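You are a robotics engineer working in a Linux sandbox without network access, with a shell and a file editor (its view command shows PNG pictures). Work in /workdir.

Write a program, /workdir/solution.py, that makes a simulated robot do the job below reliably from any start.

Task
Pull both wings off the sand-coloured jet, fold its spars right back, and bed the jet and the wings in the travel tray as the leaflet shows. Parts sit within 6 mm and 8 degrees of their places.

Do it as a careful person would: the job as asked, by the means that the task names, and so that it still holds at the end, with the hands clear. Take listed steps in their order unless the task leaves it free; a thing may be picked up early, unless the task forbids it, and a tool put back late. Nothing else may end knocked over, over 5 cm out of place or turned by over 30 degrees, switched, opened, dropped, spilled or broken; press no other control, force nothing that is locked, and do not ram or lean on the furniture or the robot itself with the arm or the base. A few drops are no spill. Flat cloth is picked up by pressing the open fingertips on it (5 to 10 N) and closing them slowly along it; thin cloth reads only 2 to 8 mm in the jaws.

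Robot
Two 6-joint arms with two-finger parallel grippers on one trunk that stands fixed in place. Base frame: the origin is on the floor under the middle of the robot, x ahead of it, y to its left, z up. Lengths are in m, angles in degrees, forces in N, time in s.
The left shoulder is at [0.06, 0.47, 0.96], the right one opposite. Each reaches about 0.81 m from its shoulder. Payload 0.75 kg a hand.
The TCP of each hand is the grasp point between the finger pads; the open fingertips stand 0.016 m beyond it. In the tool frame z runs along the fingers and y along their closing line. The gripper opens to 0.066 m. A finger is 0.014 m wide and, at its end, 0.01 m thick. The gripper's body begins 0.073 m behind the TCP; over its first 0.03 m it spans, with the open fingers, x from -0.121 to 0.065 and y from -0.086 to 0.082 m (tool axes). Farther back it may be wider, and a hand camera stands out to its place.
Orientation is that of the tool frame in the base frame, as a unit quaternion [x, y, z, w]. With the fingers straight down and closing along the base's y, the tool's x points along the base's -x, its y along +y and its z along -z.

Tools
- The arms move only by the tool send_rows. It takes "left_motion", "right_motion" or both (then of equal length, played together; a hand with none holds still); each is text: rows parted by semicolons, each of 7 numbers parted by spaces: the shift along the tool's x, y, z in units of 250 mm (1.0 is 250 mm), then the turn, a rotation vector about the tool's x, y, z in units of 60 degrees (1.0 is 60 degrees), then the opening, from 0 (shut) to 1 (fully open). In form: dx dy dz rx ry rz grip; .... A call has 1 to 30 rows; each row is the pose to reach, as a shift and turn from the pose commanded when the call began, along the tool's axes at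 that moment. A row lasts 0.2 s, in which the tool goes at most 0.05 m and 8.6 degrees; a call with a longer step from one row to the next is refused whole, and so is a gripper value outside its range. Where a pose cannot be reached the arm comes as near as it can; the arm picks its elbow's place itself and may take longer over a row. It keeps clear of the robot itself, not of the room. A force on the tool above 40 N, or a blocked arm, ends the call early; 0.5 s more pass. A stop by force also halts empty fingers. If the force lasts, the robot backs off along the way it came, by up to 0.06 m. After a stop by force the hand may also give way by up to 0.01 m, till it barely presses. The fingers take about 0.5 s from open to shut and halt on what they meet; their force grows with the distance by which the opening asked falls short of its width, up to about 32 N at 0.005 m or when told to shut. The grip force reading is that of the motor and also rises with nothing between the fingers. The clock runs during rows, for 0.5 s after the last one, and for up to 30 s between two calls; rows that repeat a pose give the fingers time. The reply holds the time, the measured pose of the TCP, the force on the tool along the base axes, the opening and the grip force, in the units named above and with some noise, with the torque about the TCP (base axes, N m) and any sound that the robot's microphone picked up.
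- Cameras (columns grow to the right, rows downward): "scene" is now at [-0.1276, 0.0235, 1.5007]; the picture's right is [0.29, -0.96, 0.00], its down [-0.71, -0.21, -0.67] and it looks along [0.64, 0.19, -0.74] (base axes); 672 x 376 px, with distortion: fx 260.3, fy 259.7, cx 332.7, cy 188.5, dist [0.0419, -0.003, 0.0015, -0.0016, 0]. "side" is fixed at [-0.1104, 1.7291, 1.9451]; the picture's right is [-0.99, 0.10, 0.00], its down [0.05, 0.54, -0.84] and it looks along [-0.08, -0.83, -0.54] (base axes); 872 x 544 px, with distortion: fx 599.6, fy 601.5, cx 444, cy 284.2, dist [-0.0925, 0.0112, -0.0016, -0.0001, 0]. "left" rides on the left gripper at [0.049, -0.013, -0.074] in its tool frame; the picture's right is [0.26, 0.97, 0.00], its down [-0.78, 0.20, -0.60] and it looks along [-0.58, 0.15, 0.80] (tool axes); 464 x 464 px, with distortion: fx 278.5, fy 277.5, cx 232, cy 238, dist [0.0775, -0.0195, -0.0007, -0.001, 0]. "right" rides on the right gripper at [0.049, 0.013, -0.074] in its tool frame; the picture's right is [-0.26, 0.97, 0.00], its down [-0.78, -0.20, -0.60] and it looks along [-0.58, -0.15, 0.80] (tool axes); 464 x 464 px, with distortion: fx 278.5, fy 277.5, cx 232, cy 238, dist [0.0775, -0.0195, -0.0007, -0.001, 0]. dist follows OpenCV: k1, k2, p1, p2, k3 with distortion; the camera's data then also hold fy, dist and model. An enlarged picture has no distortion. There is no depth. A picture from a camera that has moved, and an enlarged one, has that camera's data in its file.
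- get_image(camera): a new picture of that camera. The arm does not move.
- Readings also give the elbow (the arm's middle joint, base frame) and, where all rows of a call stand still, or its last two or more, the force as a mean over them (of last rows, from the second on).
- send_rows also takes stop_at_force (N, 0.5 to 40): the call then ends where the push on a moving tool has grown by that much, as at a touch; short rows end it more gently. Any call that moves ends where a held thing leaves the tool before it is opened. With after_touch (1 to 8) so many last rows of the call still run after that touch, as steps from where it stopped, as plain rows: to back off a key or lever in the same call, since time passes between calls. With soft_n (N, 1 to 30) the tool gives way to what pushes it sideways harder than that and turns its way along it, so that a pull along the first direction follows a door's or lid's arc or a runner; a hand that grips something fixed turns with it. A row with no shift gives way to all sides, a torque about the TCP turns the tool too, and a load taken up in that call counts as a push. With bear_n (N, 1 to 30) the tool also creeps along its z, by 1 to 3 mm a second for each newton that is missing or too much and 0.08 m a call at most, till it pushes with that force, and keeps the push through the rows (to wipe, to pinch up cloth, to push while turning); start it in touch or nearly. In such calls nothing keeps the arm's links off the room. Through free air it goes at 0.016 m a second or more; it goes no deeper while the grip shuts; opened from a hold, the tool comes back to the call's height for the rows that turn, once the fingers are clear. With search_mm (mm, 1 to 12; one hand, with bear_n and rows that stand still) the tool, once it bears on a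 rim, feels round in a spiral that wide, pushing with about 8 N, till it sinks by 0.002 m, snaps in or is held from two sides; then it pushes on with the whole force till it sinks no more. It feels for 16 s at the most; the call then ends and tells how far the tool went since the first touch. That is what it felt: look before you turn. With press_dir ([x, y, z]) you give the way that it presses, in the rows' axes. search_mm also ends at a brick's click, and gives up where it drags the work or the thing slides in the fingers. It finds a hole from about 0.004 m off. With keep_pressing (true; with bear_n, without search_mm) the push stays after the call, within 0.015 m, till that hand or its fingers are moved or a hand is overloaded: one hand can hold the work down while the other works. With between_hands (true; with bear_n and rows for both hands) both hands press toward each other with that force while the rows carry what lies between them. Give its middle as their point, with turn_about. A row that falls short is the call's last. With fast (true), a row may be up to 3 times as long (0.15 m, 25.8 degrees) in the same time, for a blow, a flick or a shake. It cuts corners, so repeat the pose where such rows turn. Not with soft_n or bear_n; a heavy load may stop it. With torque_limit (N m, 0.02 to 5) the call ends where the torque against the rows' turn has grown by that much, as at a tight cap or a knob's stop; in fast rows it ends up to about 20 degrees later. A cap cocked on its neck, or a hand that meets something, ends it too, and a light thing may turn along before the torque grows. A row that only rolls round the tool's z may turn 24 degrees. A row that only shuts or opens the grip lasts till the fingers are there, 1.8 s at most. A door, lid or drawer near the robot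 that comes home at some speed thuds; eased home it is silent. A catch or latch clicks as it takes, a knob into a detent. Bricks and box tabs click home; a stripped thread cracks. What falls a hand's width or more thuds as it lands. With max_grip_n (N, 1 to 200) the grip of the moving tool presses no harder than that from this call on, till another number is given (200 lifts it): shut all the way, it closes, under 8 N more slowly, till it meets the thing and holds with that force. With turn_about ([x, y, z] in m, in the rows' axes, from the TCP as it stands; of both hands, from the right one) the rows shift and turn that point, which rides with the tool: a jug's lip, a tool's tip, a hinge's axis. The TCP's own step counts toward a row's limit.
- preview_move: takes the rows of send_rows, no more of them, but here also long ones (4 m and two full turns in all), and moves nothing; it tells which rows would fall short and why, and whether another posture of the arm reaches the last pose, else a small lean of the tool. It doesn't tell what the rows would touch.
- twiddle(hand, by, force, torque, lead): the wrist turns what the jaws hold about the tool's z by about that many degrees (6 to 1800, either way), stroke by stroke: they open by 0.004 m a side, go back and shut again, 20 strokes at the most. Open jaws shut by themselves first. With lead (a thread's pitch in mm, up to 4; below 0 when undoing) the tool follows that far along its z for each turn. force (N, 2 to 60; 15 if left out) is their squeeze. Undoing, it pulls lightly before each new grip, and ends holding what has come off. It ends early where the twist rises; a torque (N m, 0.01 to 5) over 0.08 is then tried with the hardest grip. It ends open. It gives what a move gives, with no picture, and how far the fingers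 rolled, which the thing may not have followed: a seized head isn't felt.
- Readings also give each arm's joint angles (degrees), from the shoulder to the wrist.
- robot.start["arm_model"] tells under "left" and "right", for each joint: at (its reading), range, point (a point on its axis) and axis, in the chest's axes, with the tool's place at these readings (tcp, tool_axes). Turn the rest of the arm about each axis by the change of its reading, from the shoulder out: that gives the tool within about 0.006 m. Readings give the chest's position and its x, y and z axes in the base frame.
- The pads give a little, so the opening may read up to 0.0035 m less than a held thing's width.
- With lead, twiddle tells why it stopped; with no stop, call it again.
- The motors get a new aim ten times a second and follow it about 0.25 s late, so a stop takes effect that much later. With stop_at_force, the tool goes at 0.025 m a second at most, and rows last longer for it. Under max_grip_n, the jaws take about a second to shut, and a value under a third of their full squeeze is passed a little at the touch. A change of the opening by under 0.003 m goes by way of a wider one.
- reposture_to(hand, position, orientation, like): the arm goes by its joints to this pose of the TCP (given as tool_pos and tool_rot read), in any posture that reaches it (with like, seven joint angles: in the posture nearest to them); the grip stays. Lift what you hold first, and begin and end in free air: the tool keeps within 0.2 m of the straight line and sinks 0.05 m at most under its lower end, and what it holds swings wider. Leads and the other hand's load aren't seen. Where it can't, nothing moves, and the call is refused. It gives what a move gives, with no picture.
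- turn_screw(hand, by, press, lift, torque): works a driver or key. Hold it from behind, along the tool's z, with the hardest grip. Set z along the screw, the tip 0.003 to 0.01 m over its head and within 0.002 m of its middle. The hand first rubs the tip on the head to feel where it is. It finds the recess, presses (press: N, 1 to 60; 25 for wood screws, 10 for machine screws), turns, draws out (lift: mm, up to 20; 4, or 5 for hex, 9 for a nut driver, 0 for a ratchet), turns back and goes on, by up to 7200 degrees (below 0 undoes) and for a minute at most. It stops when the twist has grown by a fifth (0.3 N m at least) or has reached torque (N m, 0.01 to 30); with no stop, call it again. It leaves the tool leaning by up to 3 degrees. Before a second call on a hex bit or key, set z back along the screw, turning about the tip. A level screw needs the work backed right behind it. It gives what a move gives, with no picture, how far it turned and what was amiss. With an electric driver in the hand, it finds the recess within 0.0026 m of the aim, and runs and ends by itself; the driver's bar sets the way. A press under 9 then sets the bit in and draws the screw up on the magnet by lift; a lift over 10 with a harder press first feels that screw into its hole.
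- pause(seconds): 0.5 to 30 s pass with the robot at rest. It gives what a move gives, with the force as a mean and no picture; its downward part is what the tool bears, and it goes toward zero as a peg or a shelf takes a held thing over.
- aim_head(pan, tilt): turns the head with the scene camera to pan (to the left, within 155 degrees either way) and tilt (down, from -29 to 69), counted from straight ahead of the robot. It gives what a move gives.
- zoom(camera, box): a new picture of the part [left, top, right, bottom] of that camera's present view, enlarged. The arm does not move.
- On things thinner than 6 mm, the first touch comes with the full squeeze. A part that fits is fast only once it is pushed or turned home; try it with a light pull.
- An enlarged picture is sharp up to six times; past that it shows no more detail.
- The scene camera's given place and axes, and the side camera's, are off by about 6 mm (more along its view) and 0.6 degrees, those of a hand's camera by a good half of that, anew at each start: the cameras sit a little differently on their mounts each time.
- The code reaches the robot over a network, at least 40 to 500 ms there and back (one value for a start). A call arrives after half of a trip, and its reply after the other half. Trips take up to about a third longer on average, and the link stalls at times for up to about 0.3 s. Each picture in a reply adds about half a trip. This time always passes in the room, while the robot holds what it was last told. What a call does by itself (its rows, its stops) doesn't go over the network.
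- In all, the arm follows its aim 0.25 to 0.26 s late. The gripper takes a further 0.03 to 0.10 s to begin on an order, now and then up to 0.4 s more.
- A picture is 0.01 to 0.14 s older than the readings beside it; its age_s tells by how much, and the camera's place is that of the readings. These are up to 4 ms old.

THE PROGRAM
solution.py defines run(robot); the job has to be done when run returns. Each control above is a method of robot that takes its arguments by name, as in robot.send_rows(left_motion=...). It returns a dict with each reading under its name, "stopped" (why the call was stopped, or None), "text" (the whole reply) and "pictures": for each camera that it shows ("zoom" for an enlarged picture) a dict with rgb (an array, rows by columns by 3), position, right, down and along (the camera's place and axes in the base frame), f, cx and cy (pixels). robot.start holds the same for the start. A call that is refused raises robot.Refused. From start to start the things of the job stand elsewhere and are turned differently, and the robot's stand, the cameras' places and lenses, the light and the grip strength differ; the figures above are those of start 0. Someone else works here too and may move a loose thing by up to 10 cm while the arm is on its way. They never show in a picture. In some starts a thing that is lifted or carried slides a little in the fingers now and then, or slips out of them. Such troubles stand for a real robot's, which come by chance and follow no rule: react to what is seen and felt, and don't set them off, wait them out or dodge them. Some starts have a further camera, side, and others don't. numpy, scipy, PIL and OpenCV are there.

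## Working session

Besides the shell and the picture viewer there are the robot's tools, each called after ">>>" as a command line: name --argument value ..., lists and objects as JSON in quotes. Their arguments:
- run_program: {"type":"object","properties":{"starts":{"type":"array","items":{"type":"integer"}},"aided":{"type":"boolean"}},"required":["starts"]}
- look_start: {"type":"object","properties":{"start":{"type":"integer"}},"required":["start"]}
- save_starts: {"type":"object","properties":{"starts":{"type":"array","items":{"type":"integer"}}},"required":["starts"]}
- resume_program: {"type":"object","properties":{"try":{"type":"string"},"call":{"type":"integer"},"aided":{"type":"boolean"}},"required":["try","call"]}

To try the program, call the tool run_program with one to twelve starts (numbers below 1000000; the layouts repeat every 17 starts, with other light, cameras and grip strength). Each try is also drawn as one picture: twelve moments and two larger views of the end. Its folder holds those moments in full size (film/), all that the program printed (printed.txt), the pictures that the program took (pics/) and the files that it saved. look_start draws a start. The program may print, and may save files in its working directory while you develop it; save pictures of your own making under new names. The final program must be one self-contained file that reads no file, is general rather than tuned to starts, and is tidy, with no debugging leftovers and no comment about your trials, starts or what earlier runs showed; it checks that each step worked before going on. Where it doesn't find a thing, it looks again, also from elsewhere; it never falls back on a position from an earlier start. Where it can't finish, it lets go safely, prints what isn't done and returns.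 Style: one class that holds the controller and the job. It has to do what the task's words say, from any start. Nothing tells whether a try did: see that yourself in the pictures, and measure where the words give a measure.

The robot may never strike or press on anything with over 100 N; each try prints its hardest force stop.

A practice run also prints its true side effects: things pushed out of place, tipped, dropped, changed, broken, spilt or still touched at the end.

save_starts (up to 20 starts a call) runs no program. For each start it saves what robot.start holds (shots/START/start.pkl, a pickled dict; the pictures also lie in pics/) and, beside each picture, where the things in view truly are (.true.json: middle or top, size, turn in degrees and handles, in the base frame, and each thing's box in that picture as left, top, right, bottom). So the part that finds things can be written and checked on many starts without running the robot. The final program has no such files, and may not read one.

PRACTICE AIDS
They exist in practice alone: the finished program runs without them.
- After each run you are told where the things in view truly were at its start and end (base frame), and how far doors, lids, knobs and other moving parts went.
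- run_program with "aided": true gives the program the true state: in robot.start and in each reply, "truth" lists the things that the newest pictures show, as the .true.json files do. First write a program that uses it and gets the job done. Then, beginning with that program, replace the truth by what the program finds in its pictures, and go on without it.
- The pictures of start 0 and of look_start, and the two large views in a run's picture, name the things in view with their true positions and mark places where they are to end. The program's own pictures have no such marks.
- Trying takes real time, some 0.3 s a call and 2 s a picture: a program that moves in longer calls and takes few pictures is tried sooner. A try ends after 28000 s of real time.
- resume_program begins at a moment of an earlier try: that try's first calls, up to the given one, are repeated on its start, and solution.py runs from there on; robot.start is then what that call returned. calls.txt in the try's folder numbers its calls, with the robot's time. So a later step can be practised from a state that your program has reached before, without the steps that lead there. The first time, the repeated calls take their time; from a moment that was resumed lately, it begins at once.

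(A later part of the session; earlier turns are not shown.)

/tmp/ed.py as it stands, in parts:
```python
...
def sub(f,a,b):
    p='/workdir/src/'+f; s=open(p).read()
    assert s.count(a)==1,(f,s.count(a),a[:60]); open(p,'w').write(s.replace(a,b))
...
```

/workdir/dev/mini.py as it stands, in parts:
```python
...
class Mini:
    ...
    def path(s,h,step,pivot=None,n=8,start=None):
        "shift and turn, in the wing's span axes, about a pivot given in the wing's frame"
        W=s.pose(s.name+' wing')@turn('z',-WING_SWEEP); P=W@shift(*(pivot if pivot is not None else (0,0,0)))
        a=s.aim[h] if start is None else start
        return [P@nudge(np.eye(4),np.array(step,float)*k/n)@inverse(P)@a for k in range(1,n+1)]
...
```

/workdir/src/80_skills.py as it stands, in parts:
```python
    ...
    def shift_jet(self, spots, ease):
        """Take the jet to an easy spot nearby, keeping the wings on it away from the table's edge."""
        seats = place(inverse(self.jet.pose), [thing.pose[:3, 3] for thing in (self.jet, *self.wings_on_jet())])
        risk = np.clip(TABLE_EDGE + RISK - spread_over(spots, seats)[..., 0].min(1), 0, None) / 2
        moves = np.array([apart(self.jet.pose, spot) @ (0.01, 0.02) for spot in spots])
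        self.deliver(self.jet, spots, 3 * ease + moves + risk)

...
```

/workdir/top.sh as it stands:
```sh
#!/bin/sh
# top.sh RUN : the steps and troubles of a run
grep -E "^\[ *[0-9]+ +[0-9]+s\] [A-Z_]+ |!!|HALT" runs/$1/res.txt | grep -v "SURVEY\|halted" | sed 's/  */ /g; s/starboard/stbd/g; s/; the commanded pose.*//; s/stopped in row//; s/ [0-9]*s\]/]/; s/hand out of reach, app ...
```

```bash
cd /workdir && cat src/90_job.py; cat src/00_head.py
```

```text
    # ------------------------------------------------------------ the job

    def bedded(self, thing, slack=1.0):
        if thing is None:
            return False
        distance, angle = apart(self.beds(thing)[0][0], thing.pose)
        return distance < 4 * slack and angle < (2.5 if thing is self.jet else 5) * slack

    def unfolded(self):
        return [side for side in SIDES if self.jet.spars[side] < SPAR_FOLD - 0.6 - 0.3 * self.folds[side]]

    def undone(self):
        """What is left to do, in words."""
        if self.jet is None:
            return ["the jet was not found"]
        return ([f"the {SIDES[side]} spar is not folded" for side in self.unfolded()]
                + ["the jet is not in its bed"] * (not self.bedded(self.jet))
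                + [f"the {name} wing is not in its bed" for side, name in SIDES.items()
                   if not self.bedded(self.wings.get(side))])

    def next_steps(self):
        """The steps that may come next, the best first, each with what it is done to."""
        if self.jet is None or 0 < self.searches < 3:
            return []
        borne = self.wings_on_jet()
        aloft = list(filter(self.aloft, borne))
        tight = [wing for wing in aloft if wing.side in self.tight or self.jammed(wing)]
        loose = sorted((wing for wing in self.wings.values() if not self.bedded(wing)),
                       key=lambda wing: (-round(wing.pose[2, 3] / 5), wing.pose[1, 3]))
        steps = [(self.take_off, wing) for wing in borne if not any(wing is other for other in tight)]
        if aloft:
            return (steps + [(self.work_loose, wing) for wing in tight
                             if wing.side in self.eased or not self.jammed(wing)]
                    + [(self.pry, wing) for wing in tight if self.jammed(wing)]
                    + list(product([self.bring_jet_between, self.take_off], tight))
                    + list(product([self.bring_jet_nearer, self.drag], (wing for _, wing in steps if self.aloft(wing)))))
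        if self.unfolded():
            return steps + list(product([self.fold], self.unfolded())) + [(self.centre, self.jet), (self.drag, self.jet)]
        if not self.bedded(self.jet):
            return steps + [(self.stow, self.jet), *product([self.lay_aside], loose), (self.drag, self.jet)]
        return ([(self.stow if wing.pose[2, 2] > 0 else self.turn_over, wing) for wing in loose]
                + list(product([self.lay_aside], (wing for wing in loose if not wing.level)))
                + list(product([self.drag], loose)))

    def stow(self, thing):
        self.deliver(thing, *self.beds(thing), self.stops(thing))

    def take_step(self):
        """Do the first of the next steps that can be done, unless it has had more than its share
        of tries. Tells whether there was one."""
        steps = {(step.__name__, getattr(thing, "name", thing)): partial(step, thing)
                 for step, thing in self.next_steps()}
        for key in sorted(steps, key=lambda key: self.tries[key] // PATIENCE.get(key[0], 1)):
            self.tries[key] += 1
            try:
                steps[key]()
                return True
            except NoWay:
                self.tries[key] -= 1
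                if any(arm.load for arm in self.arms):
                    raise
        return False

    def put_down(self, arm):
        """Lower what a hand holds till it rests on whatever is under it."""
        thing = arm.load
        skin = skin_of(arm.goal @ arm.hold, thing.solids)[::3]
        drop, most = 0, min((skin[:, 2] - self.ground(skin)).min(), self.tip_height(arm.goal, self.width(arm)))
        while drop < min(most, 400) - 2 and all(clearance(pose, solids, skin - drop * UP) > 3
                                                for pose, solids in self.screens(thing)):
            drop += 2
        self.move(arm, shift(z=-drop) @ arm.goal, pace=6, stop_at_force=12)

    def recover(self):
        """After a step that failed, put down what is still held, let go and draw back."""
        for arm in self.arms:
            if arm.parked:
                continue
            if arm.grip is not None:
                self.failures[arm.name, arm.grip.key] += 1
            arm.goal = self.tool(arm)
            if arm.load is not None and self.width(arm) > 0.5 * arm.grip.width:
                with suppress(Trouble):
                    self.put_down(arm)
            with suppress(Trouble):
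                self.release(arm)
            arm.load = None

    def work(self):
        """Look and do the next step, till the job is seen to be done or no step is left."""
        undone, views, idle = ["the board was not made out"], None, 0
        for steps_left in reversed(range(MOST_STEPS + 1)):
            try:
                views = self.start_up() if views is None else []
                self.survey(views)
                undone = self.undone()
                if not undone or not steps_left or idle == len(LOOKOUTS):
                    break
                idle = 0 if self.take_step() else idle + 1
            except (Trouble, self.robot.Refused) as trouble:
                print(f"A step failed: {trouble}.")
                self.recover()
        for arm in self.arms:
            self.park(arm)
        print(f"Not done: {'; '.join(undone)}." if undone else
              "Done: the spars are folded, and the jet and both wings are in the tray.")


def run(robot):
    JetPacker(robot).work()
"""Pack the model jet: wings off, spars back, jet and wings into the travel tray.

Lengths are in millimetres and poses are 4 x 4 matrices. The working frame is the board's: its
origin lies in the middle of the cutting mat, x points away from the robot, y to its left, z up.
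Every picture is registered to the mat's grid and the tray, which also calibrates the arm that
took it. The parts are found and followed by matching their outlines in these pictures.
"""
from collections import Counter
from contextlib import suppress
from functools import lru_cache, partial
from itertools import product
from types import SimpleNamespace as Record

import cv2
import numpy as np
from scipy.ndimage import gaussian_filter1d
from scipy.spatial import ConvexHull, cKDTree
from scipy.spatial.transform import Rotation

UP = np.array([0.0, 0.0, 1.0])
import os; RISK=int(os.environ.get("RISK",130))
NOWHERE = np.zeros((0, 3))
MOST_STEPS, MOST_CHAINS = 30, 1500
PATIENCE = {"stow": 4, "fold": 4, "turn_over": 4, "pry": 3, "work_loose": 2, "take_off": 2}
JOLTS = np.vstack([np.eye(6), -np.eye(6)]) * (10, 10, 10, 10, 10, 8)


# ---------------------------------------------------------------- poses

def shift(x=0.0, y=0.0, z=0.0):
    pose = np.eye(4)
    pose[:3, 3] = x, y, z
    return pose


def turn(axis, degrees):
    pose = np.eye(4)
    i, j = {"x": (1, 2), "y": (2, 0), "z": (0, 1)}[axis]
    pose[i, i] = pose[j, j] = np.cos(np.radians(degrees))
    pose[j, i] = np.sin(np.radians(degrees))
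    pose[i, j] = -pose[j, i]
    return pose


def frame(axes, origin):
    pose = np.eye(4)
    pose[:3, :3], pose[:3, 3] = axes, origin
    return pose


def inverse(pose):
    return frame(pose[:3, :3].T, -pose[:3, 3] @ pose[:3, :3])


def place(pose, points):
    return np.asarray(points, float) @ pose[:3, :3].T + pose[:3, 3]


def unit(vectors):
    return vectors / (np.linalg.norm(vectors, axis=-1, keepdims=True) + 1e-12)


def nudge(pose, step):
    """Shift a pose by step[:3] and turn it about its own origin by step[3:] (degrees)."""
    spin = Rotation.from_rotvec(step[3:], degrees=True).as_matrix()
    return frame(spin @ pose[:3, :3], pose[:3, 3] + step[:3])


def gap(start, goal):
    """The step that nudges start onto goal."""
    spin = Rotation.from_matrix(goal[:3, :3] @ start[:3, :3].T).as_rotvec(degrees=True)
    return np.r_[goal[:3, 3] - start[:3, 3], spin]


def apart(start, goal):
    """Distance and angle between two poses."""
    return np.linalg.norm(gap(start, goal).reshape(2, 3), axis=1)


def heading(pose):
    return np.degrees(np.arctan2(pose[1, 0], pose[0, 0]))


def levelled(pose):
    return shift(*pose[:3, 3]) @ turn("z", heading(pose))


def lean(pose):
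    """How far a pose's z axis is from the vertical."""
    return np.degrees(np.arccos(min(1.0, abs(pose[2, 2]))))


# ---------------------------------------------------------------- the arms

UPPER_ARM, FOREARM, WRIST, ELBOW_SET = 305.94, 300.0, 200.0, 11.31
JOINT_LOW = np.array([-120, -90, 26, -110, 8, -168])
JOINT_HIGH = np.array([120, 66, 165, 110, 122, 168])
FULL_OPENING, FINGERTIP = 66.0, 16.0
DOWN = turn("y", 180)
STAND_FRONT, STAND_TOP = 174.0, 844.0

# By how much friction holds each joint back from its command, turning back and turning onward.
JOINT_LAG = np.array([[-0.15, -1.8, -0.75, -0.12, -0.1, -0.15], [0.13, -0.25, -0.1, 0.15, 0.2, 0.15]])
JOINT_CLOSE = np.array([0.04, 0.05, 0.07, 0.15, 0.12, 0.2])

# An arm's unknown errors: its foot's pose, joint zeros, fingers' shift and joint slack. The
# fingers sit a little beside the wrist's axis.
ARM_GUESS = np.r_[np.zeros(12), 3.6, np.zeros(8)]
ARM_SPREAD = np.r_[8, 8, 8, 0.3, 0.3, 0.7, 0.7, 1, 1.2, 3, 3, 3, 3, 3, 3,
                   0.12, 0.2, 0.2, 0.4, 0.4, 0.4]


def forward(joints):
    """The tool's pose, seen from the shoulder."""
    waist, shoulder, elbow, roll, pitch, twist = joints
    return (turn("z", waist) @ turn("y", shoulder + ELBOW_SET) @ shift(z=UPPER_ARM)
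            @ turn("y", elbow - ELBOW_SET) @ shift(z=FOREARM)
            @ turn("z", roll) @ turn("y", pitch) @ turn("z", twist) @ shift(z=WRIST))


def backward(poses):
    """The joints for tool poses seen from the shoulder; out of reach, the arm is stretched."""
    x, y, z = np.moveaxis(poses[..., :3, 3] - WRIST * poses[..., :3, 2], -1, 0)
    bend = np.arccos(np.clip((x * x + y * y + z * z - UPPER_ARM ** 2 - FOREARM ** 2)
                             / (2 * UPPER_ARM * FOREARM), -1, 1))
    rise = np.arctan2(np.hypot(x, y), z) - np.arctan2(FOREARM * np.sin(bend),
                                                      UPPER_ARM + FOREARM * np.cos(bend))
    waist = np.arctan2(y, x)
    along = np.stack([np.cos(waist) * np.sin(rise + bend), np.sin(waist) * np.sin(rise + bend),
                      np.cos(rise + bend)], -1)
    across = np.stack([-np.sin(waist), np.cos(waist), 0 * waist], -1)
    rest = np.stack([np.cross(across, along), across, along], -2) @ poses[..., :3, :3]
    joints = [waist, rise, bend, np.arctan2(rest[..., 1, 2], rest[..., 0, 2]),
              np.arccos(np.clip(rest[..., 2, 2], -1, 1)), np.arctan2(rest[..., 2, 1], -rest[..., 2, 0])]
    return np.degrees(np.stack(joints, -1)) + [0, -ELBOW_SET, ELBOW_SET, 0, 0, 0]


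def parking(side):
    return shift(260, side * 470, 1040) @ DOWN


def tool_at(tips, along, closing):
    """The tool's pose from its fingertips' place, the fingers' direction and their closing line."""
    along = unit(along)
    closing = unit(closing - along * (closing @ along))
    return frame(np.c_[np.cross(closing, along), closing, along], tips - FINGERTIP * along)


def slanted(bearing, angle):
    """The direction that leans by an angle from the vertical toward a bearing."""
    return (turn("z", bearing) @ turn("y", angle))[:3, 2]


# ---------------------------------------------------------------- shapes

def edges(chain, channel, spacing=5.0, closed=False, inside=None, facing=None):
    """Samples along a chain of edges. The channel is brighter on the chain's left, seen from
    above, or on the side of the point inside; with facing, the chain shows from that side only."""
    chain = np.array(list(chain) + list(chain[:1]) * closed, float)
    points, tangents = [], []
    for start, end in zip(chain[:-1], chain[1:]):
        count = max(1, round(np.linalg.norm(end - start) / spacing))
        points.append(start + np.outer((np.arange(count) + 0.5) / count, end - start))
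        tangents.append(np.tile(unit(end - start), (count, 1)))
    points, tangents = np.vstack(points), np.vstack(tangents)
    inward = np.cross(UP, tangents) if inside is None else unit(np.array(inside) - points)
    return Record(channel=channel, points=points, tangents=tangents, inward=inward,
                  facing=np.zeros_like(points) + (0 if facing is None else facing))


def merged(groups):
    """Join edge samples into one group for each channel."""
    return [Record(channel=channel, **{key: np.vstack([vars(group)[key] for group in groups
                                                       if group.channel == channel])
                                       for key in ("points", "tangents", "inward", "facing")})
            for channel in sorted({group.channel for group in groups})]


def moved(pose, groups):
    axes = pose[:3, :3].T
    return [Record(channel=group.channel, points=place(pose, group.points),
                   tangents=group.tangents @ axes, inward=group.inward @ axes,
                   facing=group.facing @ axes) for group in groups]


def solid(corners):
    """A convex solid: its corners, its face planes and points spread over its skin."""
    corners = np.array(corners, float)
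    hull = ConvexHull(corners)
    skin = []
    for triangle in corners[hull.simplices]:
        count = int(np.linalg.norm(triangle - np.roll(triangle, 1, 0), axis=1).max() / 4) + 1
        a, b = np.triu_indices(count + 1)
        skin.append(np.c_[a, b - a, count - b] @ triangle / count)
    skin = np.vstack(skin)
    skin = skin[np.unique(np.round(skin / 3.5), axis=0, return_index=True)[1]]
    return Record(corners=corners, planes=np.unique(hull.equations.round(4), axis=0),
                  skin=np.vstack([skin, corners]))


def prism(outline, bottom, top):
    return solid([(x, y, z) for x, y in outline for z in (bottom, top)])


def block(xs, ys, zs):
    return solid(list(product(xs, ys, zs)))


def rectangle(xs, ys, z):
    return [(xs[0], ys[0], z), (xs[1], ys[0], z), (xs[1], ys[1], z), (xs[0], ys[1], z)]


def depth(solids, points):
    """How far points lie outside the nearest of some solids (below zero: inside)."""
    return np.min([(points @ each.planes[:, :3].T + each.planes[:, 3]).max(-1)
                   for each in solids], axis=0)


def hidden(solids, points, eye, margin):
    """Which points the solids, grown by the margin, hide from the eye."""
    result = np.zeros(len(points), bool)
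    rays = eye - points
    start = 7.0 / np.linalg.norm(rays, axis=1)
    for each in solids:
        height = points @ each.planes[:, :3].T + each.planes[:, 3] - margin
        slope = rays @ each.planes[:, :3].T + 1e-9
        crossing = -height / slope
        enter = np.where(slope < 0, crossing, -np.inf).max(1)
        leave = np.where(slope > 0, crossing, np.inf).min(1)
        result |= np.maximum(enter, start) < np.minimum(leave, 1)
    return result


MIRROR = np.diag([-1.0, 1, 1, 1])


def carried(pose, solids):
    """Solids moved or mirrored by a pose."""
    return [Record(corners=place(pose, each.corners), skin=place(pose, each.skin),
                   planes=each.planes @ inverse(pose)) for each in solids]


def both_sides(solids):
    return solids + carried(MIRROR, solids)


def skin_of(pose, solids):
    return place(pose, np.vstack([each.skin for each in solids]))


def clearance(pose, solids, points):
    """How far some solids at a pose stay from the points, up to 30 mm."""
    local = place(inverse(pose), points)
    least = 30.0
    for each in solids:
        near = ((local > each.corners.min(0) - least) & (local < each.corners.max(0) + least)).all(1)
        if near.any():
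            least = min(least, depth([each], local[near]).min())
    return least
```

```bash
cd /workdir && python3 - <<'E'
import sys; sys.path.insert(0,'dev')
from ed import sub
sub('00_head.py','import os; RISK=int(os.environ.get("RISK",130))\n','')
sub('80_skills.py','TABLE_EDGE + RISK','TABLE_EDGE + 160')
E
grep -n "RISK\|import os" src/*.py; ./build.sh full.py && wc -l solution.py; cat dev/t76.py
```

```text
2216 solution.py
from lib import *
import re,os
for r in sorted(glob.glob('/workdir/runs/0[45]*_start*')):
    if not os.path.exists(r+'/res.txt') or not os.path.exists(r+'/log.pkl'): continue
    T=open(r+'/res.txt').read()
    if 'PRY' not in T: continue
    L=pickle.load(open(r+'/log.pkl','rb')); steps=[(int(m.group(1)),m.group(2),m.group(3)) for m in re.finditer(r'^\[ *(\d+) +\d+s\] ([A-Z_]+) ?(\w*)',T,re.M)]
    def tru(n,name):
        e=[e for e in L if e['n']>=n]; e=e[min(1,len(e)-1)] if e else L[-1]; return true_of(e,name)
    out=[]; on=False
    for (n,s,w),(n2,s2,_) in zip(steps,steps[1:]):
        if s=='PRY': on=True
        if s=='FOLD': break
        if on and n2>n and s!='SURVEY' and s!='RECOVER':
            prev=[e for e in L if e['n']<=n]
            if not prev: continue
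            a,b=true_of(prev[-1],'jet'),tru(n2,'jet'); u,v=true_of(prev[-1],'starboard wing'),tru(n2,'starboard wing')
            tr=re.search(r'!! \w+ (.*)',''.join(l+'\n' for l in T.split('\n') if re.match(r'\[ *(\d+)',l) and n<int(re.match(r'\[ *(\d+)',l).group(1))<=n2))
            out.append(f"{s[:9]} J{a[0][:2].round()}d{(b[0]-a[0])[:2].round()} W d{(v[0]-u[0])[:2].round()} z{v[0][2]:.0f} h{(v[1]-b[1]+180)%360-180:.0f}"+(' !'+tr.group(1)[-22:] if tr else ''))
    print(r[14:].replace('_start','_'),' | '.join(out).replace('.','').replace('  ',' ').replace('[ ','['))
```

>>> run_program --starts '[134,151,168,185,202,219,236,153,170,187,204,221]' --aided true

```text
start 134: the program ran to its end; ended at 1284 s after 511 calls; force stops 0; side effects: none; picture: runs/052_start134/film.png
truly, at the start (base frame, m): sand-coloured jet middle [0.55, 0.168, 0.8], turned -111.0 degrees; sand-coloured port wing middle [0.408, 0.043, 0.8], turned -73.0 degrees; sand-coloured starboard wing middle [0.655, 0.07, 0.796], turned -82.0 degrees; travel board middle [0.505, -0.1, 0.747], turned -90.0 degrees; port stub spar middle [0.457, 0.152, 0.797], turned to 0.0 degrees (shut 48.0, open 0.0); travel tray middle [0.485, -0.315, 0.763], turned -90.0 degrees
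truly, at the end (base frame, m): sand-coloured jet middle [0.488, -0.313, 0.806], turned -90.0 degrees; sand-coloured port wing middle [0.418, -0.183, 0.772], turned 179.0 degrees; sand-coloured starboard wing middle [0.558, -0.184, 0.772], turned 0.0 degrees; port stub spar middle [0.419, -0.378, 0.803], turned to 47.9 degrees (shut 48.0, open 0.0); starboard stub spar middle [0.556, -0.379, 0.803], turned to 47.9 degrees (shut 48.0, open 0.0); travel tray middle [0.486, -0.315, 0.763], turned -90.0 degrees
truly, parts that move: port stub spar turns from 48 (shut) to 0 (open) degrees: 0 at the start, 0 to 48 on the way, 47.9 at the end; starboard stub spar turns from 48 (shut) to 0 (open) degrees: 3.3 at the start, -0 to 48 on the way, 47.9 at the end
A step failed: the port wing sits tight.
A step failed: no way was found to move the port wing.
A step failed: the fingers missed the starboard wing.
Done: the spars are folded, and the jet and both wings are in the tray.
calls 511 wall 1663 cpu 148

start 151: the program ran to its end; ended at 1352 s after 566 calls; force stops 0; side effects: none; picture: runs/052_start151/film.png
truly, at the start (base frame, m): sand-coloured jet middle [0.55, 0.168, 0.8], turned -111.0 degrees; sand-coloured port wing middle [0.408, 0.043, 0.8], turned -73.0 degrees; sand-coloured starboard wing middle [0.655, 0.07, 0.796], turned -82.0 degrees; travel board middle [0.505, -0.1, 0.747], turned -90.0 degrees; travel tray middle [0.485, -0.315, 0.763], turned -90.0 degrees; port stub spar middle [0.457, 0.152, 0.797], turned to 0.0 degrees (shut 48.0, open 0.0); starboard stub spar middle [0.608, 0.093, 0.797], turned to 3.3 degrees (shut 48.0, open 0.0)
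truly, at the end (base frame, m): sand-coloured jet middle [0.485, -0.313, 0.806], turned -90.0 degrees; sand-coloured port wing middle [0.414, -0.183, 0.772], turned 179.0 degrees; sand-coloured starboard wing middle [0.553, -0.183, 0.772], turned -2.0 degrees; port stub spar middle [0.415, -0.378, 0.803], turned to 48.0 degrees (shut 48.0, open 0.0); starboard stub spar middle [0.553, -0.379, 0.803], turned to 47.7 degrees (shut 48.0, open 0.0); travel tray middle [0.485, -0.315, 0.763], turned -90.0 degrees
truly, parts that move: port stub spar turns from 48 (shut) to 0 (open) degrees: 0 at the start, 0 to 48 on the way, 48 at the end; starboard stub spar turns from 48 (shut) to 0 (open) degrees: 3.3 at the start, -0 to 48 on the way, 47.7 at the end
A step failed: the port wing sits tight.
A step failed: no way was found to move the port wing.
A step failed: the fingers missed the starboard wing.
A step failed: the right arm halted: stopped in row 8 (right hand): the held thing left the tool; the commanded pose is now the measured one.
Done: the spars are folded, and the jet and both wings are in the tray.
calls 566 wall 1726 cpu 155

start 168: the program ran to its end; ended at 1214 s after 516 calls; force stops 0; side effects: none; picture: runs/052_start168/film.png
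truly, at the start (base frame, m): sand-coloured jet middle [0.55, 0.168, 0.8], turned -111.0 degrees; sand-coloured port wing middle [0.408, 0.043, 0.8], turned -73.0 degrees; sand-coloured starboard wing middle [0.655, 0.07, 0.796], turned -82.0 degrees; port stub spar middle [0.457, 0.152, 0.797], turned to 0.0 degrees (shut 48.0, open 0.0); starboard stub spar middle [0.608, 0.093, 0.797], turned to 3.3 degrees (shut 48.0, open 0.0); travel board middle [0.505, -0.1, 0.747], turned -90.0 degrees; travel tray middle [0.485, -0.315, 0.763], turned -90.0 degrees
truly, at the end (base frame, m): sand-coloured jet middle [0.485, -0.313, 0.806], turned -90.0 degrees; sand-coloured port wing middle [0.416, -0.182, 0.772], turned 179.0 degrees; sand-coloured starboard wing middle [0.557, -0.182, 0.772], turned 0.0 degrees; port stub spar middle [0.416, -0.378, 0.803], turned to 48.0 degrees (shut 48.0, open 0.0); starboard stub spar middle [0.554, -0.379, 0.803], turned to 47.8 degrees (shut 48.0, open 0.0); travel tray middle [0.485, -0.315, 0.763], turned -90.0 degrees
truly, parts that move: port stub spar turns from 48 (shut) to 0 (open) degrees: 0 at the start, 0 to 48 on the way, 48 at the end; starboard stub spar turns from 48 (shut) to 0 (open) degrees: 3.3 at the start, -0 to 48 on the way, 47.8 at the end
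A step failed: the port wing sits tight.
A step failed: no way was found to move the port wing.
A step failed: the left arm halted: stopped in row 2 (left hand): the held thing left the tool; the commanded pose is now the measured one.
A step failed: the right arm halted: stopped in row 11 (right hand): the held thing left the tool; the commanded pose is now the measured one.
Done: the spars are folded, and the jet and both wings are in the tray.
calls 516 wall 1611 cpu 154

start 185: the program ran to its end; ended at 1259 s after 484 calls; force stops 0; side effects: none; picture: runs/052_start185/film.png
truly, at the start (base frame, m): sand-coloured jet middle [0.55, 0.168, 0.8], turned -111.0 degrees; sand-coloured port wing middle [0.408, 0.043, 0.8], turned -73.0 degrees; sand-coloured starboard wing middle [0.655, 0.07, 0.796], turned -82.0 degrees; travel tray middle [0.485, -0.315, 0.763], turned -90.0 degrees; travel board middle [0.505, -0.1, 0.747], turned -90.0 degrees; port stub spar middle [0.457, 0.152, 0.797], turned to 0.0 degrees (shut 48.0, open 0.0)
truly, at the end (base frame, m): sand-coloured jet middle [0.487, -0.313, 0.806], turned -90.0 degrees; sand-coloured port wing middle [0.415, -0.183, 0.772], turned 180.0 degrees; sand-coloured starboard wing middle [0.556, -0.182, 0.772], turned 0.0 degrees; port stub spar middle [0.418, -0.378, 0.803], turned to 47.9 degrees (shut 48.0, open 0.0); starboard stub spar middle [0.555, -0.378, 0.803], turned to 48.0 degrees (shut 48.0, open 0.0); travel tray middle [0.485, -0.315, 0.763], turned -90.0 degrees
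truly, parts that move: port stub spar turns from 48 (shut) to 0 (open) degrees: 0 at the start, 0 to 48 on the way, 47.9 at the end; starboard stub spar turns from 48 (shut) to 0 (open) degrees: 3.3 at the start, -0 to 48 on the way, 48 at the end
A step failed: the port wing sits tight.
A step failed: the fingers missed the port wing.
A step failed: the left arm halted: stopped in row 7 (left hand): the held thing left the tool; the commanded pose is now the measured one.
Done: the spars are folded, and the jet and both wings are in the tray.
calls 484 wall 1647 cpu 148

start 202: the program ran to its end; ended at 1634 s after 612 calls; force stops 0; side effects: none; picture: runs/052_start202/film.png
truly, at the start (base frame, m): sand-coloured jet middle [0.55, 0.168, 0.8], turned -111.0 degrees; sand-coloured port wing middle [0.408, 0.043, 0.8], turned -73.0 degrees; sand-coloured starboard wing middle [0.655, 0.07, 0.796], turned -82.0 degrees; travel board middle [0.505, -0.1, 0.747], turned -90.0 degrees; travel tray middle [0.485, -0.315, 0.763], turned -90.0 degrees; port stub spar middle [0.457, 0.152, 0.797], turned to 0.0 degrees (shut 48.0, open 0.0); starboard stub spar middle [0.608, 0.093, 0.797], turned to 3.3 degrees (shut 48.0, open 0.0)
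truly, at the end (base frame, m): sand-coloured jet middle [0.485, -0.315, 0.806], turned -90.0 degrees; sand-coloured port wing middle [0.416, -0.185, 0.772], turned 180.0 degrees; sand-coloured starboard wing middle [0.556, -0.185, 0.772], turned 0.0 degrees; port stub spar middle [0.416, -0.38, 0.803], turned to 47.7 degrees (shut 48.0, open 0.0); starboard stub spar middle [0.554, -0.38, 0.803], turned to 48.0 degrees (shut 48.0, open 0.0); travel tray middle [0.485, -0.315, 0.763], turned -90.0 degrees
truly, parts that move: port stub spar turns from 48 (shut) to 0 (open) degrees: 0 at the start, 0 to 48 on the way, 47.7 at the end; starboard stub spar turns from 48 (shut) to 0 (open) degrees: 3.3 at the start, -0 to 48 on the way, 48 at the end
A step failed: the port wing sits tight.
A step failed: the fingers missed the starboard wing.
A step failed: the left arm halted: stopped in row 1 (left hand): the held thing left the tool; the commanded pose is now the measured one.
Done: the spars are folded, and the jet and both wings are in the tray.
calls 612 wall 2097 cpu 201

start 219: the program ran to its end; ended at 1323 s after 563 calls; force stops 0; side effects: none; picture: runs/052_start219/film.png
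truly, at the start (base frame, m): sand-coloured jet middle [0.55, 0.169, 0.8], turned -111.0 degrees; sand-coloured port wing middle [0.408, 0.043, 0.8], turned -73.0 degrees; sand-coloured starboard wing middle [0.655, 0.07, 0.796], turned -82.0 degrees; travel board middle [0.505, -0.1, 0.747], turned -90.0 degrees; travel tray middle [0.485, -0.315, 0.763], turned -90.0 degrees; port stub spar middle [0.457, 0.152, 0.797], turned to 0.0 degrees (shut 48.0, open 0.0); starboard stub spar middle [0.608, 0.094, 0.797], turned to 3.3 degrees (shut 48.0, open 0.0)
truly, at the end (base frame, m): sand-coloured jet middle [0.485, -0.314, 0.806], turned -90.0 degrees; sand-coloured port wing middle [0.416, -0.183, 0.772], turned 180.0 degrees; sand-coloured starboard wing middle [0.557, -0.184, 0.772], turned 0.0 degrees; port stub spar middle [0.416, -0.379, 0.803], turned to 48.0 degrees (shut 48.0, open 0.0); starboard stub spar middle [0.554, -0.379, 0.803], turned to 47.7 degrees (shut 48.0, open 0.0); travel tray middle [0.486, -0.314, 0.763], turned -90.0 degrees
truly, parts that move: port stub spar turns from 48 (shut) to 0 (open) degrees: 0 at the start, 0 to 48 on the way, 48 at the end; starboard stub spar turns from 48 (shut) to 0 (open) degrees: 3.3 at the start, -0 to 47.8 on the way, 47.7 at the end
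A step failed: the port wing sits tight.
A step failed: no way was found to move the port wing.
A step failed: the fingers missed the port wing.
A step failed: the left arm halted: stopped in row 16 (left hand): the held thing left the tool; the commanded pose is now the measured one.
Done: the spars are folded, and the jet and both wings are in the tray.
calls 563 wall 1790 cpu 176

start 236: the program ran to its end; ended at 1314 s after 474 calls; force stops 0; side effects: none; picture: runs/052_start236/film.png
truly, at the start (base frame, m): sand-coloured jet middle [0.55, 0.168, 0.8], turned -111.0 degrees; sand-coloured port wing middle [0.408, 0.043, 0.8], turned -73.0 degrees; sand-coloured starboard wing middle [0.655, 0.07, 0.796], turned -82.0 degrees; travel board middle [0.505, -0.1, 0.747], turned -90.0 degrees; travel tray middle [0.485, -0.315, 0.763], turned -90.0 degrees; port stub spar middle [0.457, 0.152, 0.797], turned to 0.0 degrees (shut 48.0, open 0.0); starboard stub spar middle [0.608, 0.093, 0.797], turned to 3.3 degrees (shut 48.0, open 0.0)
truly, at the end (base frame, m): sand-coloured jet middle [0.487, -0.314, 0.806], turned -90.0 degrees; sand-coloured port wing middle [0.417, -0.183, 0.772], turned -180.0 degrees; sand-coloured starboard wing middle [0.557, -0.183, 0.772], turned 0.0 degrees; port stub spar middle [0.418, -0.379, 0.803], turned to 48.0 degrees (shut 48.0, open 0.0); starboard stub spar middle [0.556, -0.38, 0.803], turned to 48.0 degrees (shut 48.0, open 0.0); travel tray middle [0.486, -0.315, 0.763], turned -90.0 degrees
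truly, parts that move: port stub spar turns from 48 (shut) to 0 (open) degrees: 0 at the start, 0 to 48 on the way, 48 at the end; starboard stub spar turns from 48 (shut) to 0 (open) degrees: 3.3 at the start, -0 to 48 on the way, 48 at the end
A step failed: the port wing sits tight.
A step failed: no way was found to move the port wing.
A step failed: the fingers missed the starboard wing.
Done: the spars are folded, and the jet and both wings are in the tray.
calls 474 wall 1664 cpu 161

start 153: the program ran to its end; ended at 1413 s after 495 calls; force stops 0; side effects: none; picture: runs/052_start153/film.png
truly, at the start (base frame, m): sand-coloured jet middle [0.551, 0.23, 0.8], turned -102.0 degrees; sand-coloured port wing middle [0.394, 0.167, 0.753], turned -97.0 degrees; sand-coloured starboard wing middle [0.635, 0.169, 0.794], turned -90.0 degrees; travel board middle [0.505, 0.0, 0.747], turned -90.0 degrees; travel tray middle [0.485, -0.215, 0.763], turned -90.0 degrees; port stub spar middle [0.462, 0.199, 0.797], turned to 0.0 degrees (shut 48.0, open 0.0); starboard stub spar middle [0.621, 0.166, 0.797], turned to 0.0 degrees (shut 48.0, open 0.0)
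truly, at the end (base frame, m): sand-coloured jet middle [0.486, -0.214, 0.806], turned -90.0 degrees; sand-coloured port wing middle [0.416, -0.083, 0.772], turned 180.0 degrees; sand-coloured starboard wing middle [0.556, -0.083, 0.772], turned 0.0 degrees; port stub spar middle [0.417, -0.279, 0.803], turned to 48.0 degrees (shut 48.0, open 0.0); starboard stub spar middle [0.555, -0.279, 0.803], turned to 47.6 degrees (shut 48.0, open 0.0); travel tray middle [0.485, -0.215, 0.763], turned -90.0 degrees
truly, parts that move: port stub spar turns from 48 (shut) to 0 (open) degrees: 0 at the start, 0 to 48 on the way, 48 at the end; starboard stub spar turns from 48 (shut) to 0 (open) degrees: 0 at the start, 0 to 48 on the way, 47.6 at the end
Done: the spars are folded, and the jet and both wings are in the tray.
calls 495 wall 1785 cpu 170

start 170: the program ran to its end; ended at 2029 s after 770 calls; force stops 0; side effects: none; picture: runs/052_start170/film.png
truly, at the start (base frame, m): sand-coloured jet middle [0.551, 0.23, 0.8], turned -102.0 degrees; sand-coloured port wing middle [0.394, 0.167, 0.753], turned -97.0 degrees; sand-coloured starboard wing middle [0.635, 0.169, 0.794], turned -90.0 degrees; port stub spar middle [0.462, 0.199, 0.797], turned to 0.0 degrees (shut 48.0, open 0.0); starboard stub spar middle [0.621, 0.166, 0.797], turned to 0.0 degrees (shut 48.0, open 0.0); travel board middle [0.505, 0.0, 0.747], turned -90.0 degrees; travel tray middle [0.485, -0.215, 0.763], turned -90.0 degrees
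truly, at the end (base frame, m): sand-coloured jet middle [0.486, -0.214, 0.806], turned -91.0 degrees; sand-coloured port wing middle [0.416, -0.085, 0.772], turned 180.0 degrees; sand-coloured starboard wing middle [0.556, -0.084, 0.772], turned 0.0 degrees; port stub spar middle [0.416, -0.278, 0.803], turned to 48.0 degrees (shut 48.0, open 0.0); starboard stub spar middle [0.554, -0.28, 0.803], turned to 48.0 degrees (shut 48.0, open 0.0); travel tray middle [0.485, -0.215, 0.763], turned -90.0 degrees
truly, parts that move: port stub spar turns from 48 (shut) to 0 (open) degrees: 0 at the start, 0 to 48 on the way, 48 at the end; starboard stub spar turns from 48 (shut) to 0 (open) degrees: 0 at the start, 0 to 48 on the way, 48 at the end
A step failed: the right arm halted: stopped in row 6 (right hand): the arm was blocked; the commanded pose is now the measured one.
A step failed: the jet is not where it should be.
A step failed: the right arm halted: out of reach.
A step failed: there is no room to carry the jet.
A step failed: the right arm halted: stopped in row 4 (right hand): the held thing left the tool; the commanded pose is now the measured one.
Done: the spars are folded, and the jet and both wings are in the tray.
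calls 770 wall 2674 cpu 264

start 187: the program ran to its end; ended at 2351 s after 807 calls; force stops 0; side effects: none; picture: runs/052_start187/film.png
truly, at the start (base frame, m): sand-coloured jet middle [0.551, 0.23, 0.8], turned -102.0 degrees; sand-coloured port wing middle [0.394, 0.167, 0.753], turned -97.0 degrees; sand-coloured starboard wing middle [0.635, 0.17, 0.794], turned -90.0 degrees; port stub spar middle [0.461, 0.199, 0.797], turned to 0.0 degrees (shut 48.0, open 0.0); travel tray middle [0.485, -0.215, 0.763], turned -90.0 degrees; travel board middle [0.505, 0.0, 0.747], turned -90.0 degrees; starboard stub spar middle [0.621, 0.166, 0.797], turned to 0.0 degrees (shut 48.0, open 0.0)
truly, at the end (base frame, m): sand-coloured jet middle [0.487, -0.213, 0.806], turned -90.0 degrees; sand-coloured port wing middle [0.416, -0.083, 0.772], turned 180.0 degrees; sand-coloured starboard wing middle [0.556, -0.083, 0.772], turned 0.0 degrees; port stub spar middle [0.418, -0.278, 0.803], turned to 48.0 degrees (shut 48.0, open 0.0); starboard stub spar middle [0.556, -0.279, 0.803], turned to 48.0 degrees (shut 48.0, open 0.0); travel tray middle [0.486, -0.215, 0.763], turned -90.0 degrees
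truly, parts that move: port stub spar turns from 48 (shut) to 0 (open) degrees: 0 at the start, 0 to 48 on the way, 48 at the end; starboard stub spar turns from 48 (shut) to 0 (open) degrees: 0 at the start, 0 to 48 on the way, 48 at the end
A step failed: the left arm halted: stopped in row 26 (left hand): the held thing left the tool; the commanded pose is now the measured one.
A step failed: the left arm halted: out of reach.
A step failed: the jet is not where it should be.
A step failed: the starboard wing is not where it should be.
A step failed: the fingers missed the starboard wing.
Done: the spars are folded, and the jet and both wings are in the tray.
calls 807 wall 2827 cpu 280

start 204: the program ran to its end; ended at 1626 s after 544 calls; force stops 0; side effects: none; picture: runs/052_start204/film.png
truly, at the start (base frame, m): sand-coloured jet middle [0.551, 0.23, 0.8], turned -102.0 degrees; sand-coloured port wing middle [0.394, 0.167, 0.753], turned -97.0 degrees; sand-coloured starboard wing middle [0.635, 0.169, 0.794], turned -90.0 degrees; travel board middle [0.505, 0.0, 0.747], turned -90.0 degrees; travel tray middle [0.485, -0.215, 0.763], turned -90.0 degrees; port stub spar middle [0.462, 0.199, 0.797], turned to 0.0 degrees (shut 48.0, open 0.0); starboard stub spar middle [0.621, 0.166, 0.797], turned to 0.0 degrees (shut 48.0, open 0.0)
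truly, at the end (base frame, m): sand-coloured jet middle [0.485, -0.214, 0.806], turned -90.0 degrees; sand-coloured port wing middle [0.414, -0.083, 0.772], turned 180.0 degrees; sand-coloured starboard wing middle [0.554, -0.082, 0.772], turned 0.0 degrees; port stub spar middle [0.416, -0.279, 0.803], turned to 48.0 degrees (shut 48.0, open 0.0); starboard stub spar middle [0.554, -0.279, 0.803], turned to 47.6 degrees (shut 48.0, open 0.0); travel tray middle [0.485, -0.215, 0.763], turned -90.0 degrees
truly, parts that move: port stub spar turns from 48 (shut) to 0 (open) degrees: 0 at the start, 0 to 48 on the way, 48 at the end; starboard stub spar turns from 48 (shut) to 0 (open) degrees: 0 at the start, 0 to 48 on the way, 47.6 at the end
A step failed: the jet is not where it should be.
Done: the spars are folded, and the jet and both wings are in the tray.
calls 544 wall 1985 cpu 199

start 221: the program ran to its end; ended at 2193 s after 742 calls; force stops 0; side effects: none; picture: runs/052_start221/film.png
truly, at the start (base frame, m): sand-coloured jet middle [0.551, 0.23, 0.8], turned -102.0 degrees; sand-coloured port wing middle [0.394, 0.167, 0.753], turned -97.0 degrees; sand-coloured starboard wing middle [0.635, 0.169, 0.794], turned -90.0 degrees; port stub spar middle [0.462, 0.199, 0.797], turned to 0.0 degrees (shut 48.0, open 0.0); starboard stub spar middle [0.621, 0.166, 0.797], turned to 0.0 degrees (shut 48.0, open 0.0); travel board middle [0.505, 0.0, 0.747], turned -90.0 degrees; travel tray middle [0.485, -0.215, 0.763], turned -90.0 degrees
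truly, at the end (base frame, m): sand-coloured jet middle [0.488, -0.214, 0.806], turned -90.0 degrees; sand-coloured port wing middle [0.416, -0.082, 0.772], turned -180.0 degrees; sand-coloured starboard wing middle [0.556, -0.082, 0.772], turned 0.0 degrees; port stub spar middle [0.419, -0.279, 0.803], turned to 48.0 degrees (shut 48.0, open 0.0); starboard stub spar middle [0.557, -0.279, 0.803], turned to 47.8 degrees (shut 48.0, open 0.0); travel tray middle [0.486, -0.215, 0.763], turned -90.0 degrees
truly, parts that move: port stub spar turns from 48 (shut) to 0 (open) degrees: 0 at the start, 0 to 48 on the way, 48 at the end; starboard stub spar turns from 48 (shut) to 0 (open) degrees: 0 at the start, 0 to 48 on the way, 47.8 at the end
A step failed: the right arm halted: stopped in row 6 (right hand): the arm was blocked; the commanded pose is now the measured one.
A step failed: the left arm halted: out of reach.
A step failed: the left arm halted: stopped in row 8 (left hand): the held thing left the tool; the commanded pose is now the measured one.
Done: the spars are folded, and the jet and both wings are in the tray.
calls 742 wall 2655 cpu 246
```

```bash
cd /workdir; for s in 170 221 187 204 153; do echo "== $s"; ./top.sh 052_start$s 100; done; cd dev; python3 t76.py | grep ^052
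```

```text
== 170
[ 46] PRY stbd wing [ 46] !! NoWay the hands cannot both get at the jet [ 46] BRING_JET_BETWEEN stbd wing [102] PRY stbd wing [194] WORK_LOOSE stbd wing [228] HALT right [' 6 (right hand): the arm was blocked [250] PRY stbd wing [305] WORK_LOOSE stbd wing [305] !! NoWay the hands cannot both get at the jet [305] PRY stbd wing [305] !! NoWay the hands cannot both get at the jet [305] TAKE_OFF stbd wing [305] !! NoWay no way was found to move the stbd wing [305] BRING_JET_BETWEEN stbd wing [345] WORK_LOOSE stbd wing [345] !! NoWay the hands cannot both get at the jet [345] PRY stbd wing [353] !! Trouble the jet is not where it should be [368] FOLD -1 [386] FOLD 1 [404] STOW jet [446] STOW jet [471] HALT right ["right OOR: row 5 (row 5: the arm can't take that pose from this posture; short by [472] HALT right ["right OOR: row 5 (row 5: the arm can't take that pose from this posture; short by [479] STOW jet [487] !! Trouble there is no room to carry the jet [495] FOLD 1 [508] STOW jet [569] STOW port wing [594] STOW port wing [648] STOW stbd wing [676] STOW stbd wing [686] HALT right [' 4 (right hand): the held thing left the tool [700] STOW stbd wing 
== 221
[ 46] PRY stbd wing [ 46] !! NoWay the hands cannot both get at the jet [ 46] BRING_JET_BETWEEN stbd wing [106] PRY stbd wing [225] WORK_LOOSE stbd wing [256] HALT right [' 6 (right hand): the arm was blocked [294] PRY stbd wing [347] WORK_LOOSE stbd wing [347] !! NoWay the hands cannot both get at the jet [347] PRY stbd wing [367] HALT left ['left OOR: row 2 (row 2: the arm would meet the other arm; short by 0.009 m and 0.0 [387] FOLD -1 [406] FOLD 1 [427] FOLD 1 [447] STOW jet [483] STOW jet [557] STOW stbd wing [569] HALT left [' 8 (left hand): the held thing left the tool [583] STOW stbd wing [612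] STOW stbd wing [686] STOW port wing [712] STOW port wing 
== 187
[ 46] PRY stbd wing [ 46] !! NoWay the hands cannot both get at the jet [ 46] BRING_JET_BETWEEN stbd wing [106] PRY stbd wing [170] WORK_LOOSE stbd wing [197] HALT left [' 26 (left hand): the held thing left the tool [293] PRY stbd wing [314] HALT left ['left OOR: row 2 (row 2: the arm would meet the other arm; short by 0.004 m and 0.0 [348] PRY stbd wing [402] FOLD -1 [406] !! Trouble the jet is not where it should be [438] FOLD -1 [459] FOLD 1 [481] STOW jet [520] STOW jet [573] STOW port wing [598] STOW port wing [627] STOW stbd wing [654] STOW stbd wing [660] !! Trouble the stbd wing is not where it should be [674] STOW stbd wing [699] STOW stbd wing [707] HALT right [' 1 (right hand): the held thing left the tool [708] !! Trouble the fingers missed the stbd wing [722] DRAG stbd wing [745] STOW stbd wing [771] STOW stbd wing 
== 204
[ 46] PRY stbd wing [ 46] !! NoWay the hands cannot both get at the jet [ 46] BRING_JET_BETWEEN stbd wing [166] PRY stbd wing [225] WORK_LOOSE stbd wing [232] !! Trouble the jet is not where it should be [264] FOLD -1 [283] FOLD 1 [306] STOW jet [345] STOW jet [409] STOW port wing [435] STOW port wing [482] STOW stbd wing [509] STOW stbd wing 
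== 153
[ 46] PRY stbd wing [ 46] !! NoWay the hands cannot both get at the jet [ 46] BRING_JET_BETWEEN stbd wing [106] PRY stbd wing [175] FOLD -1 [193] FOLD 1 [212] STOW jet [250] STOW jet [316] STOW port wing [349] STOW port wing [411] STOW stbd wing [444] STOW stbd wing 
052_134 BRING_JET J[45 270]d[-84 29] W d[-135  -5] z46 h27 | PRY J[-39 299]d[1 3] W d[27 40] z46 h76 | WORK_LOOS J[-38 302]d[-6 7] W d[-5 -19] z3 h60 !sed the starboard wing
052_151 BRING_JET J[56 258]d[-96 42] W d[-149  5] z46 h25 | PRY J[-40 300]d[-3 4] W d[23 42] z46 h76 | WORK_LOOS J[-43 304]d[-8 7] W d[-1 -13] z3 h92 !sed the starboard wing
052_153 BRING_JET J[46 230]d[-85 32] W d[-107  12] z45 h12 | PRY J[-39 262]d[-6 7] W d[-1 19] z47 h22
052_168 BRING_JET J[42 271]d[-80 27] W d[-131  -6] z46 h27 | PRY J[-38 298]d[-6 5] W d[19 41] z46 h77 | WORK_LOOS J[-44 303]d[-8 9] W d[2 -20] z3 h70 !s now the measured one
052_170 BRING_JET J[46 230]d[-84 31] W d[-106  11] z45 h12 | PRY J[-38 261]d[2 2] W d[2 12] z46 h22 | WORK_LOOS J[-36 263]d[88 -58] W d[74 -67] z46 h20 !s now the measured one | PRY J[52 205]d[-5 10] W d[3 17] z47 h22 | BRING_JET J[47 213]d[-80 76] W d[-79 70] z47 h22 | PRY J[-32 317]d[0 0] W d[0 0] z6 h12 !not where it should be
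052_185 BRING_JET J[43 269]d[-84 12] W d[-138 -24] z46 h26 | PRY J[-41 281]d[-2 3] W d[23 39] z47 h75 | WORK_LOOS J[-43 284]d[-4 5] W d[-20  7] z3 h83 !s now the measured one
052_187 BRING_JET J[46 230]d[-91 28] W d[-113  6] z45 h11 | PRY J[-45 258]d[5 2] W d[5 8] z46 h19 | WORK_LOOS J[-40 260]d[2 2] W d[3 4] z46 h19 !s now the measured one | PRY J[-38 262]d[1 1] W d[-1 -3] z46 h14 !m halted: out of reach | PRY J[-37 263]d[-4 7] W d[3 16] z47 h22
052_202 BRING_JET J[45 270]d[-65 52] W d[-122  23] z46 h14 | PRY J[-20 322]d[-2 9] W d[38 41] z46 h60 | WORK_LOOS J[-22 331]d[1 6] W d[-26 -18] z47 h39 !s now the measured one | PRY J[-21 337]d[0 6] W d[47 37] z3 h71
052_204 BRING_JET J[46 230]d[-84 28] W d[-106  7] z45 h12 | PRY J[-38 258]d[-1 4] W d[1 14] z47 h22 | WORK_LOOS J[-21 299]d[0 0] W d[0 0] z6 h14 !not where it should be
052_219 BRING_JET J[66 288]d[-107  52] W d[-123  37] z46 h29 | PRY J[-41 340]d[-3 3] W d[7 47] z47 h85 | WORK_LOOS J[-44 343]d[4 0] W d[-11 -19] z3 h66 !s now the measured one
052_221 BRING_JET J[46 230]d[-89 29] W d[-111  8] z45 h12 | PRY J[-43 259]d[3 2] W d[3 13] z46 h23 | WORK_LOOS J[-40 261]d[88 -55] W d[75 -63] z46 h21 !s now the measured one | PRY J[48 206]d[-2 9] W d[3 15] z47 h22 | PRY J[46 215]d[9 21] W d[-4 -2] z47 h22 !m halted: out of reach
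052_236 BRING_JET J[62 253]d[-102  46] W d[-151  13] z46 h27 | PRY J[-40 299]d[0 2] W d[23 36] z47 h75 | WORK_LOOS J[-40 301]d[2 1] W d[-19 -7] z3 h82 !sed the starboard wing
```

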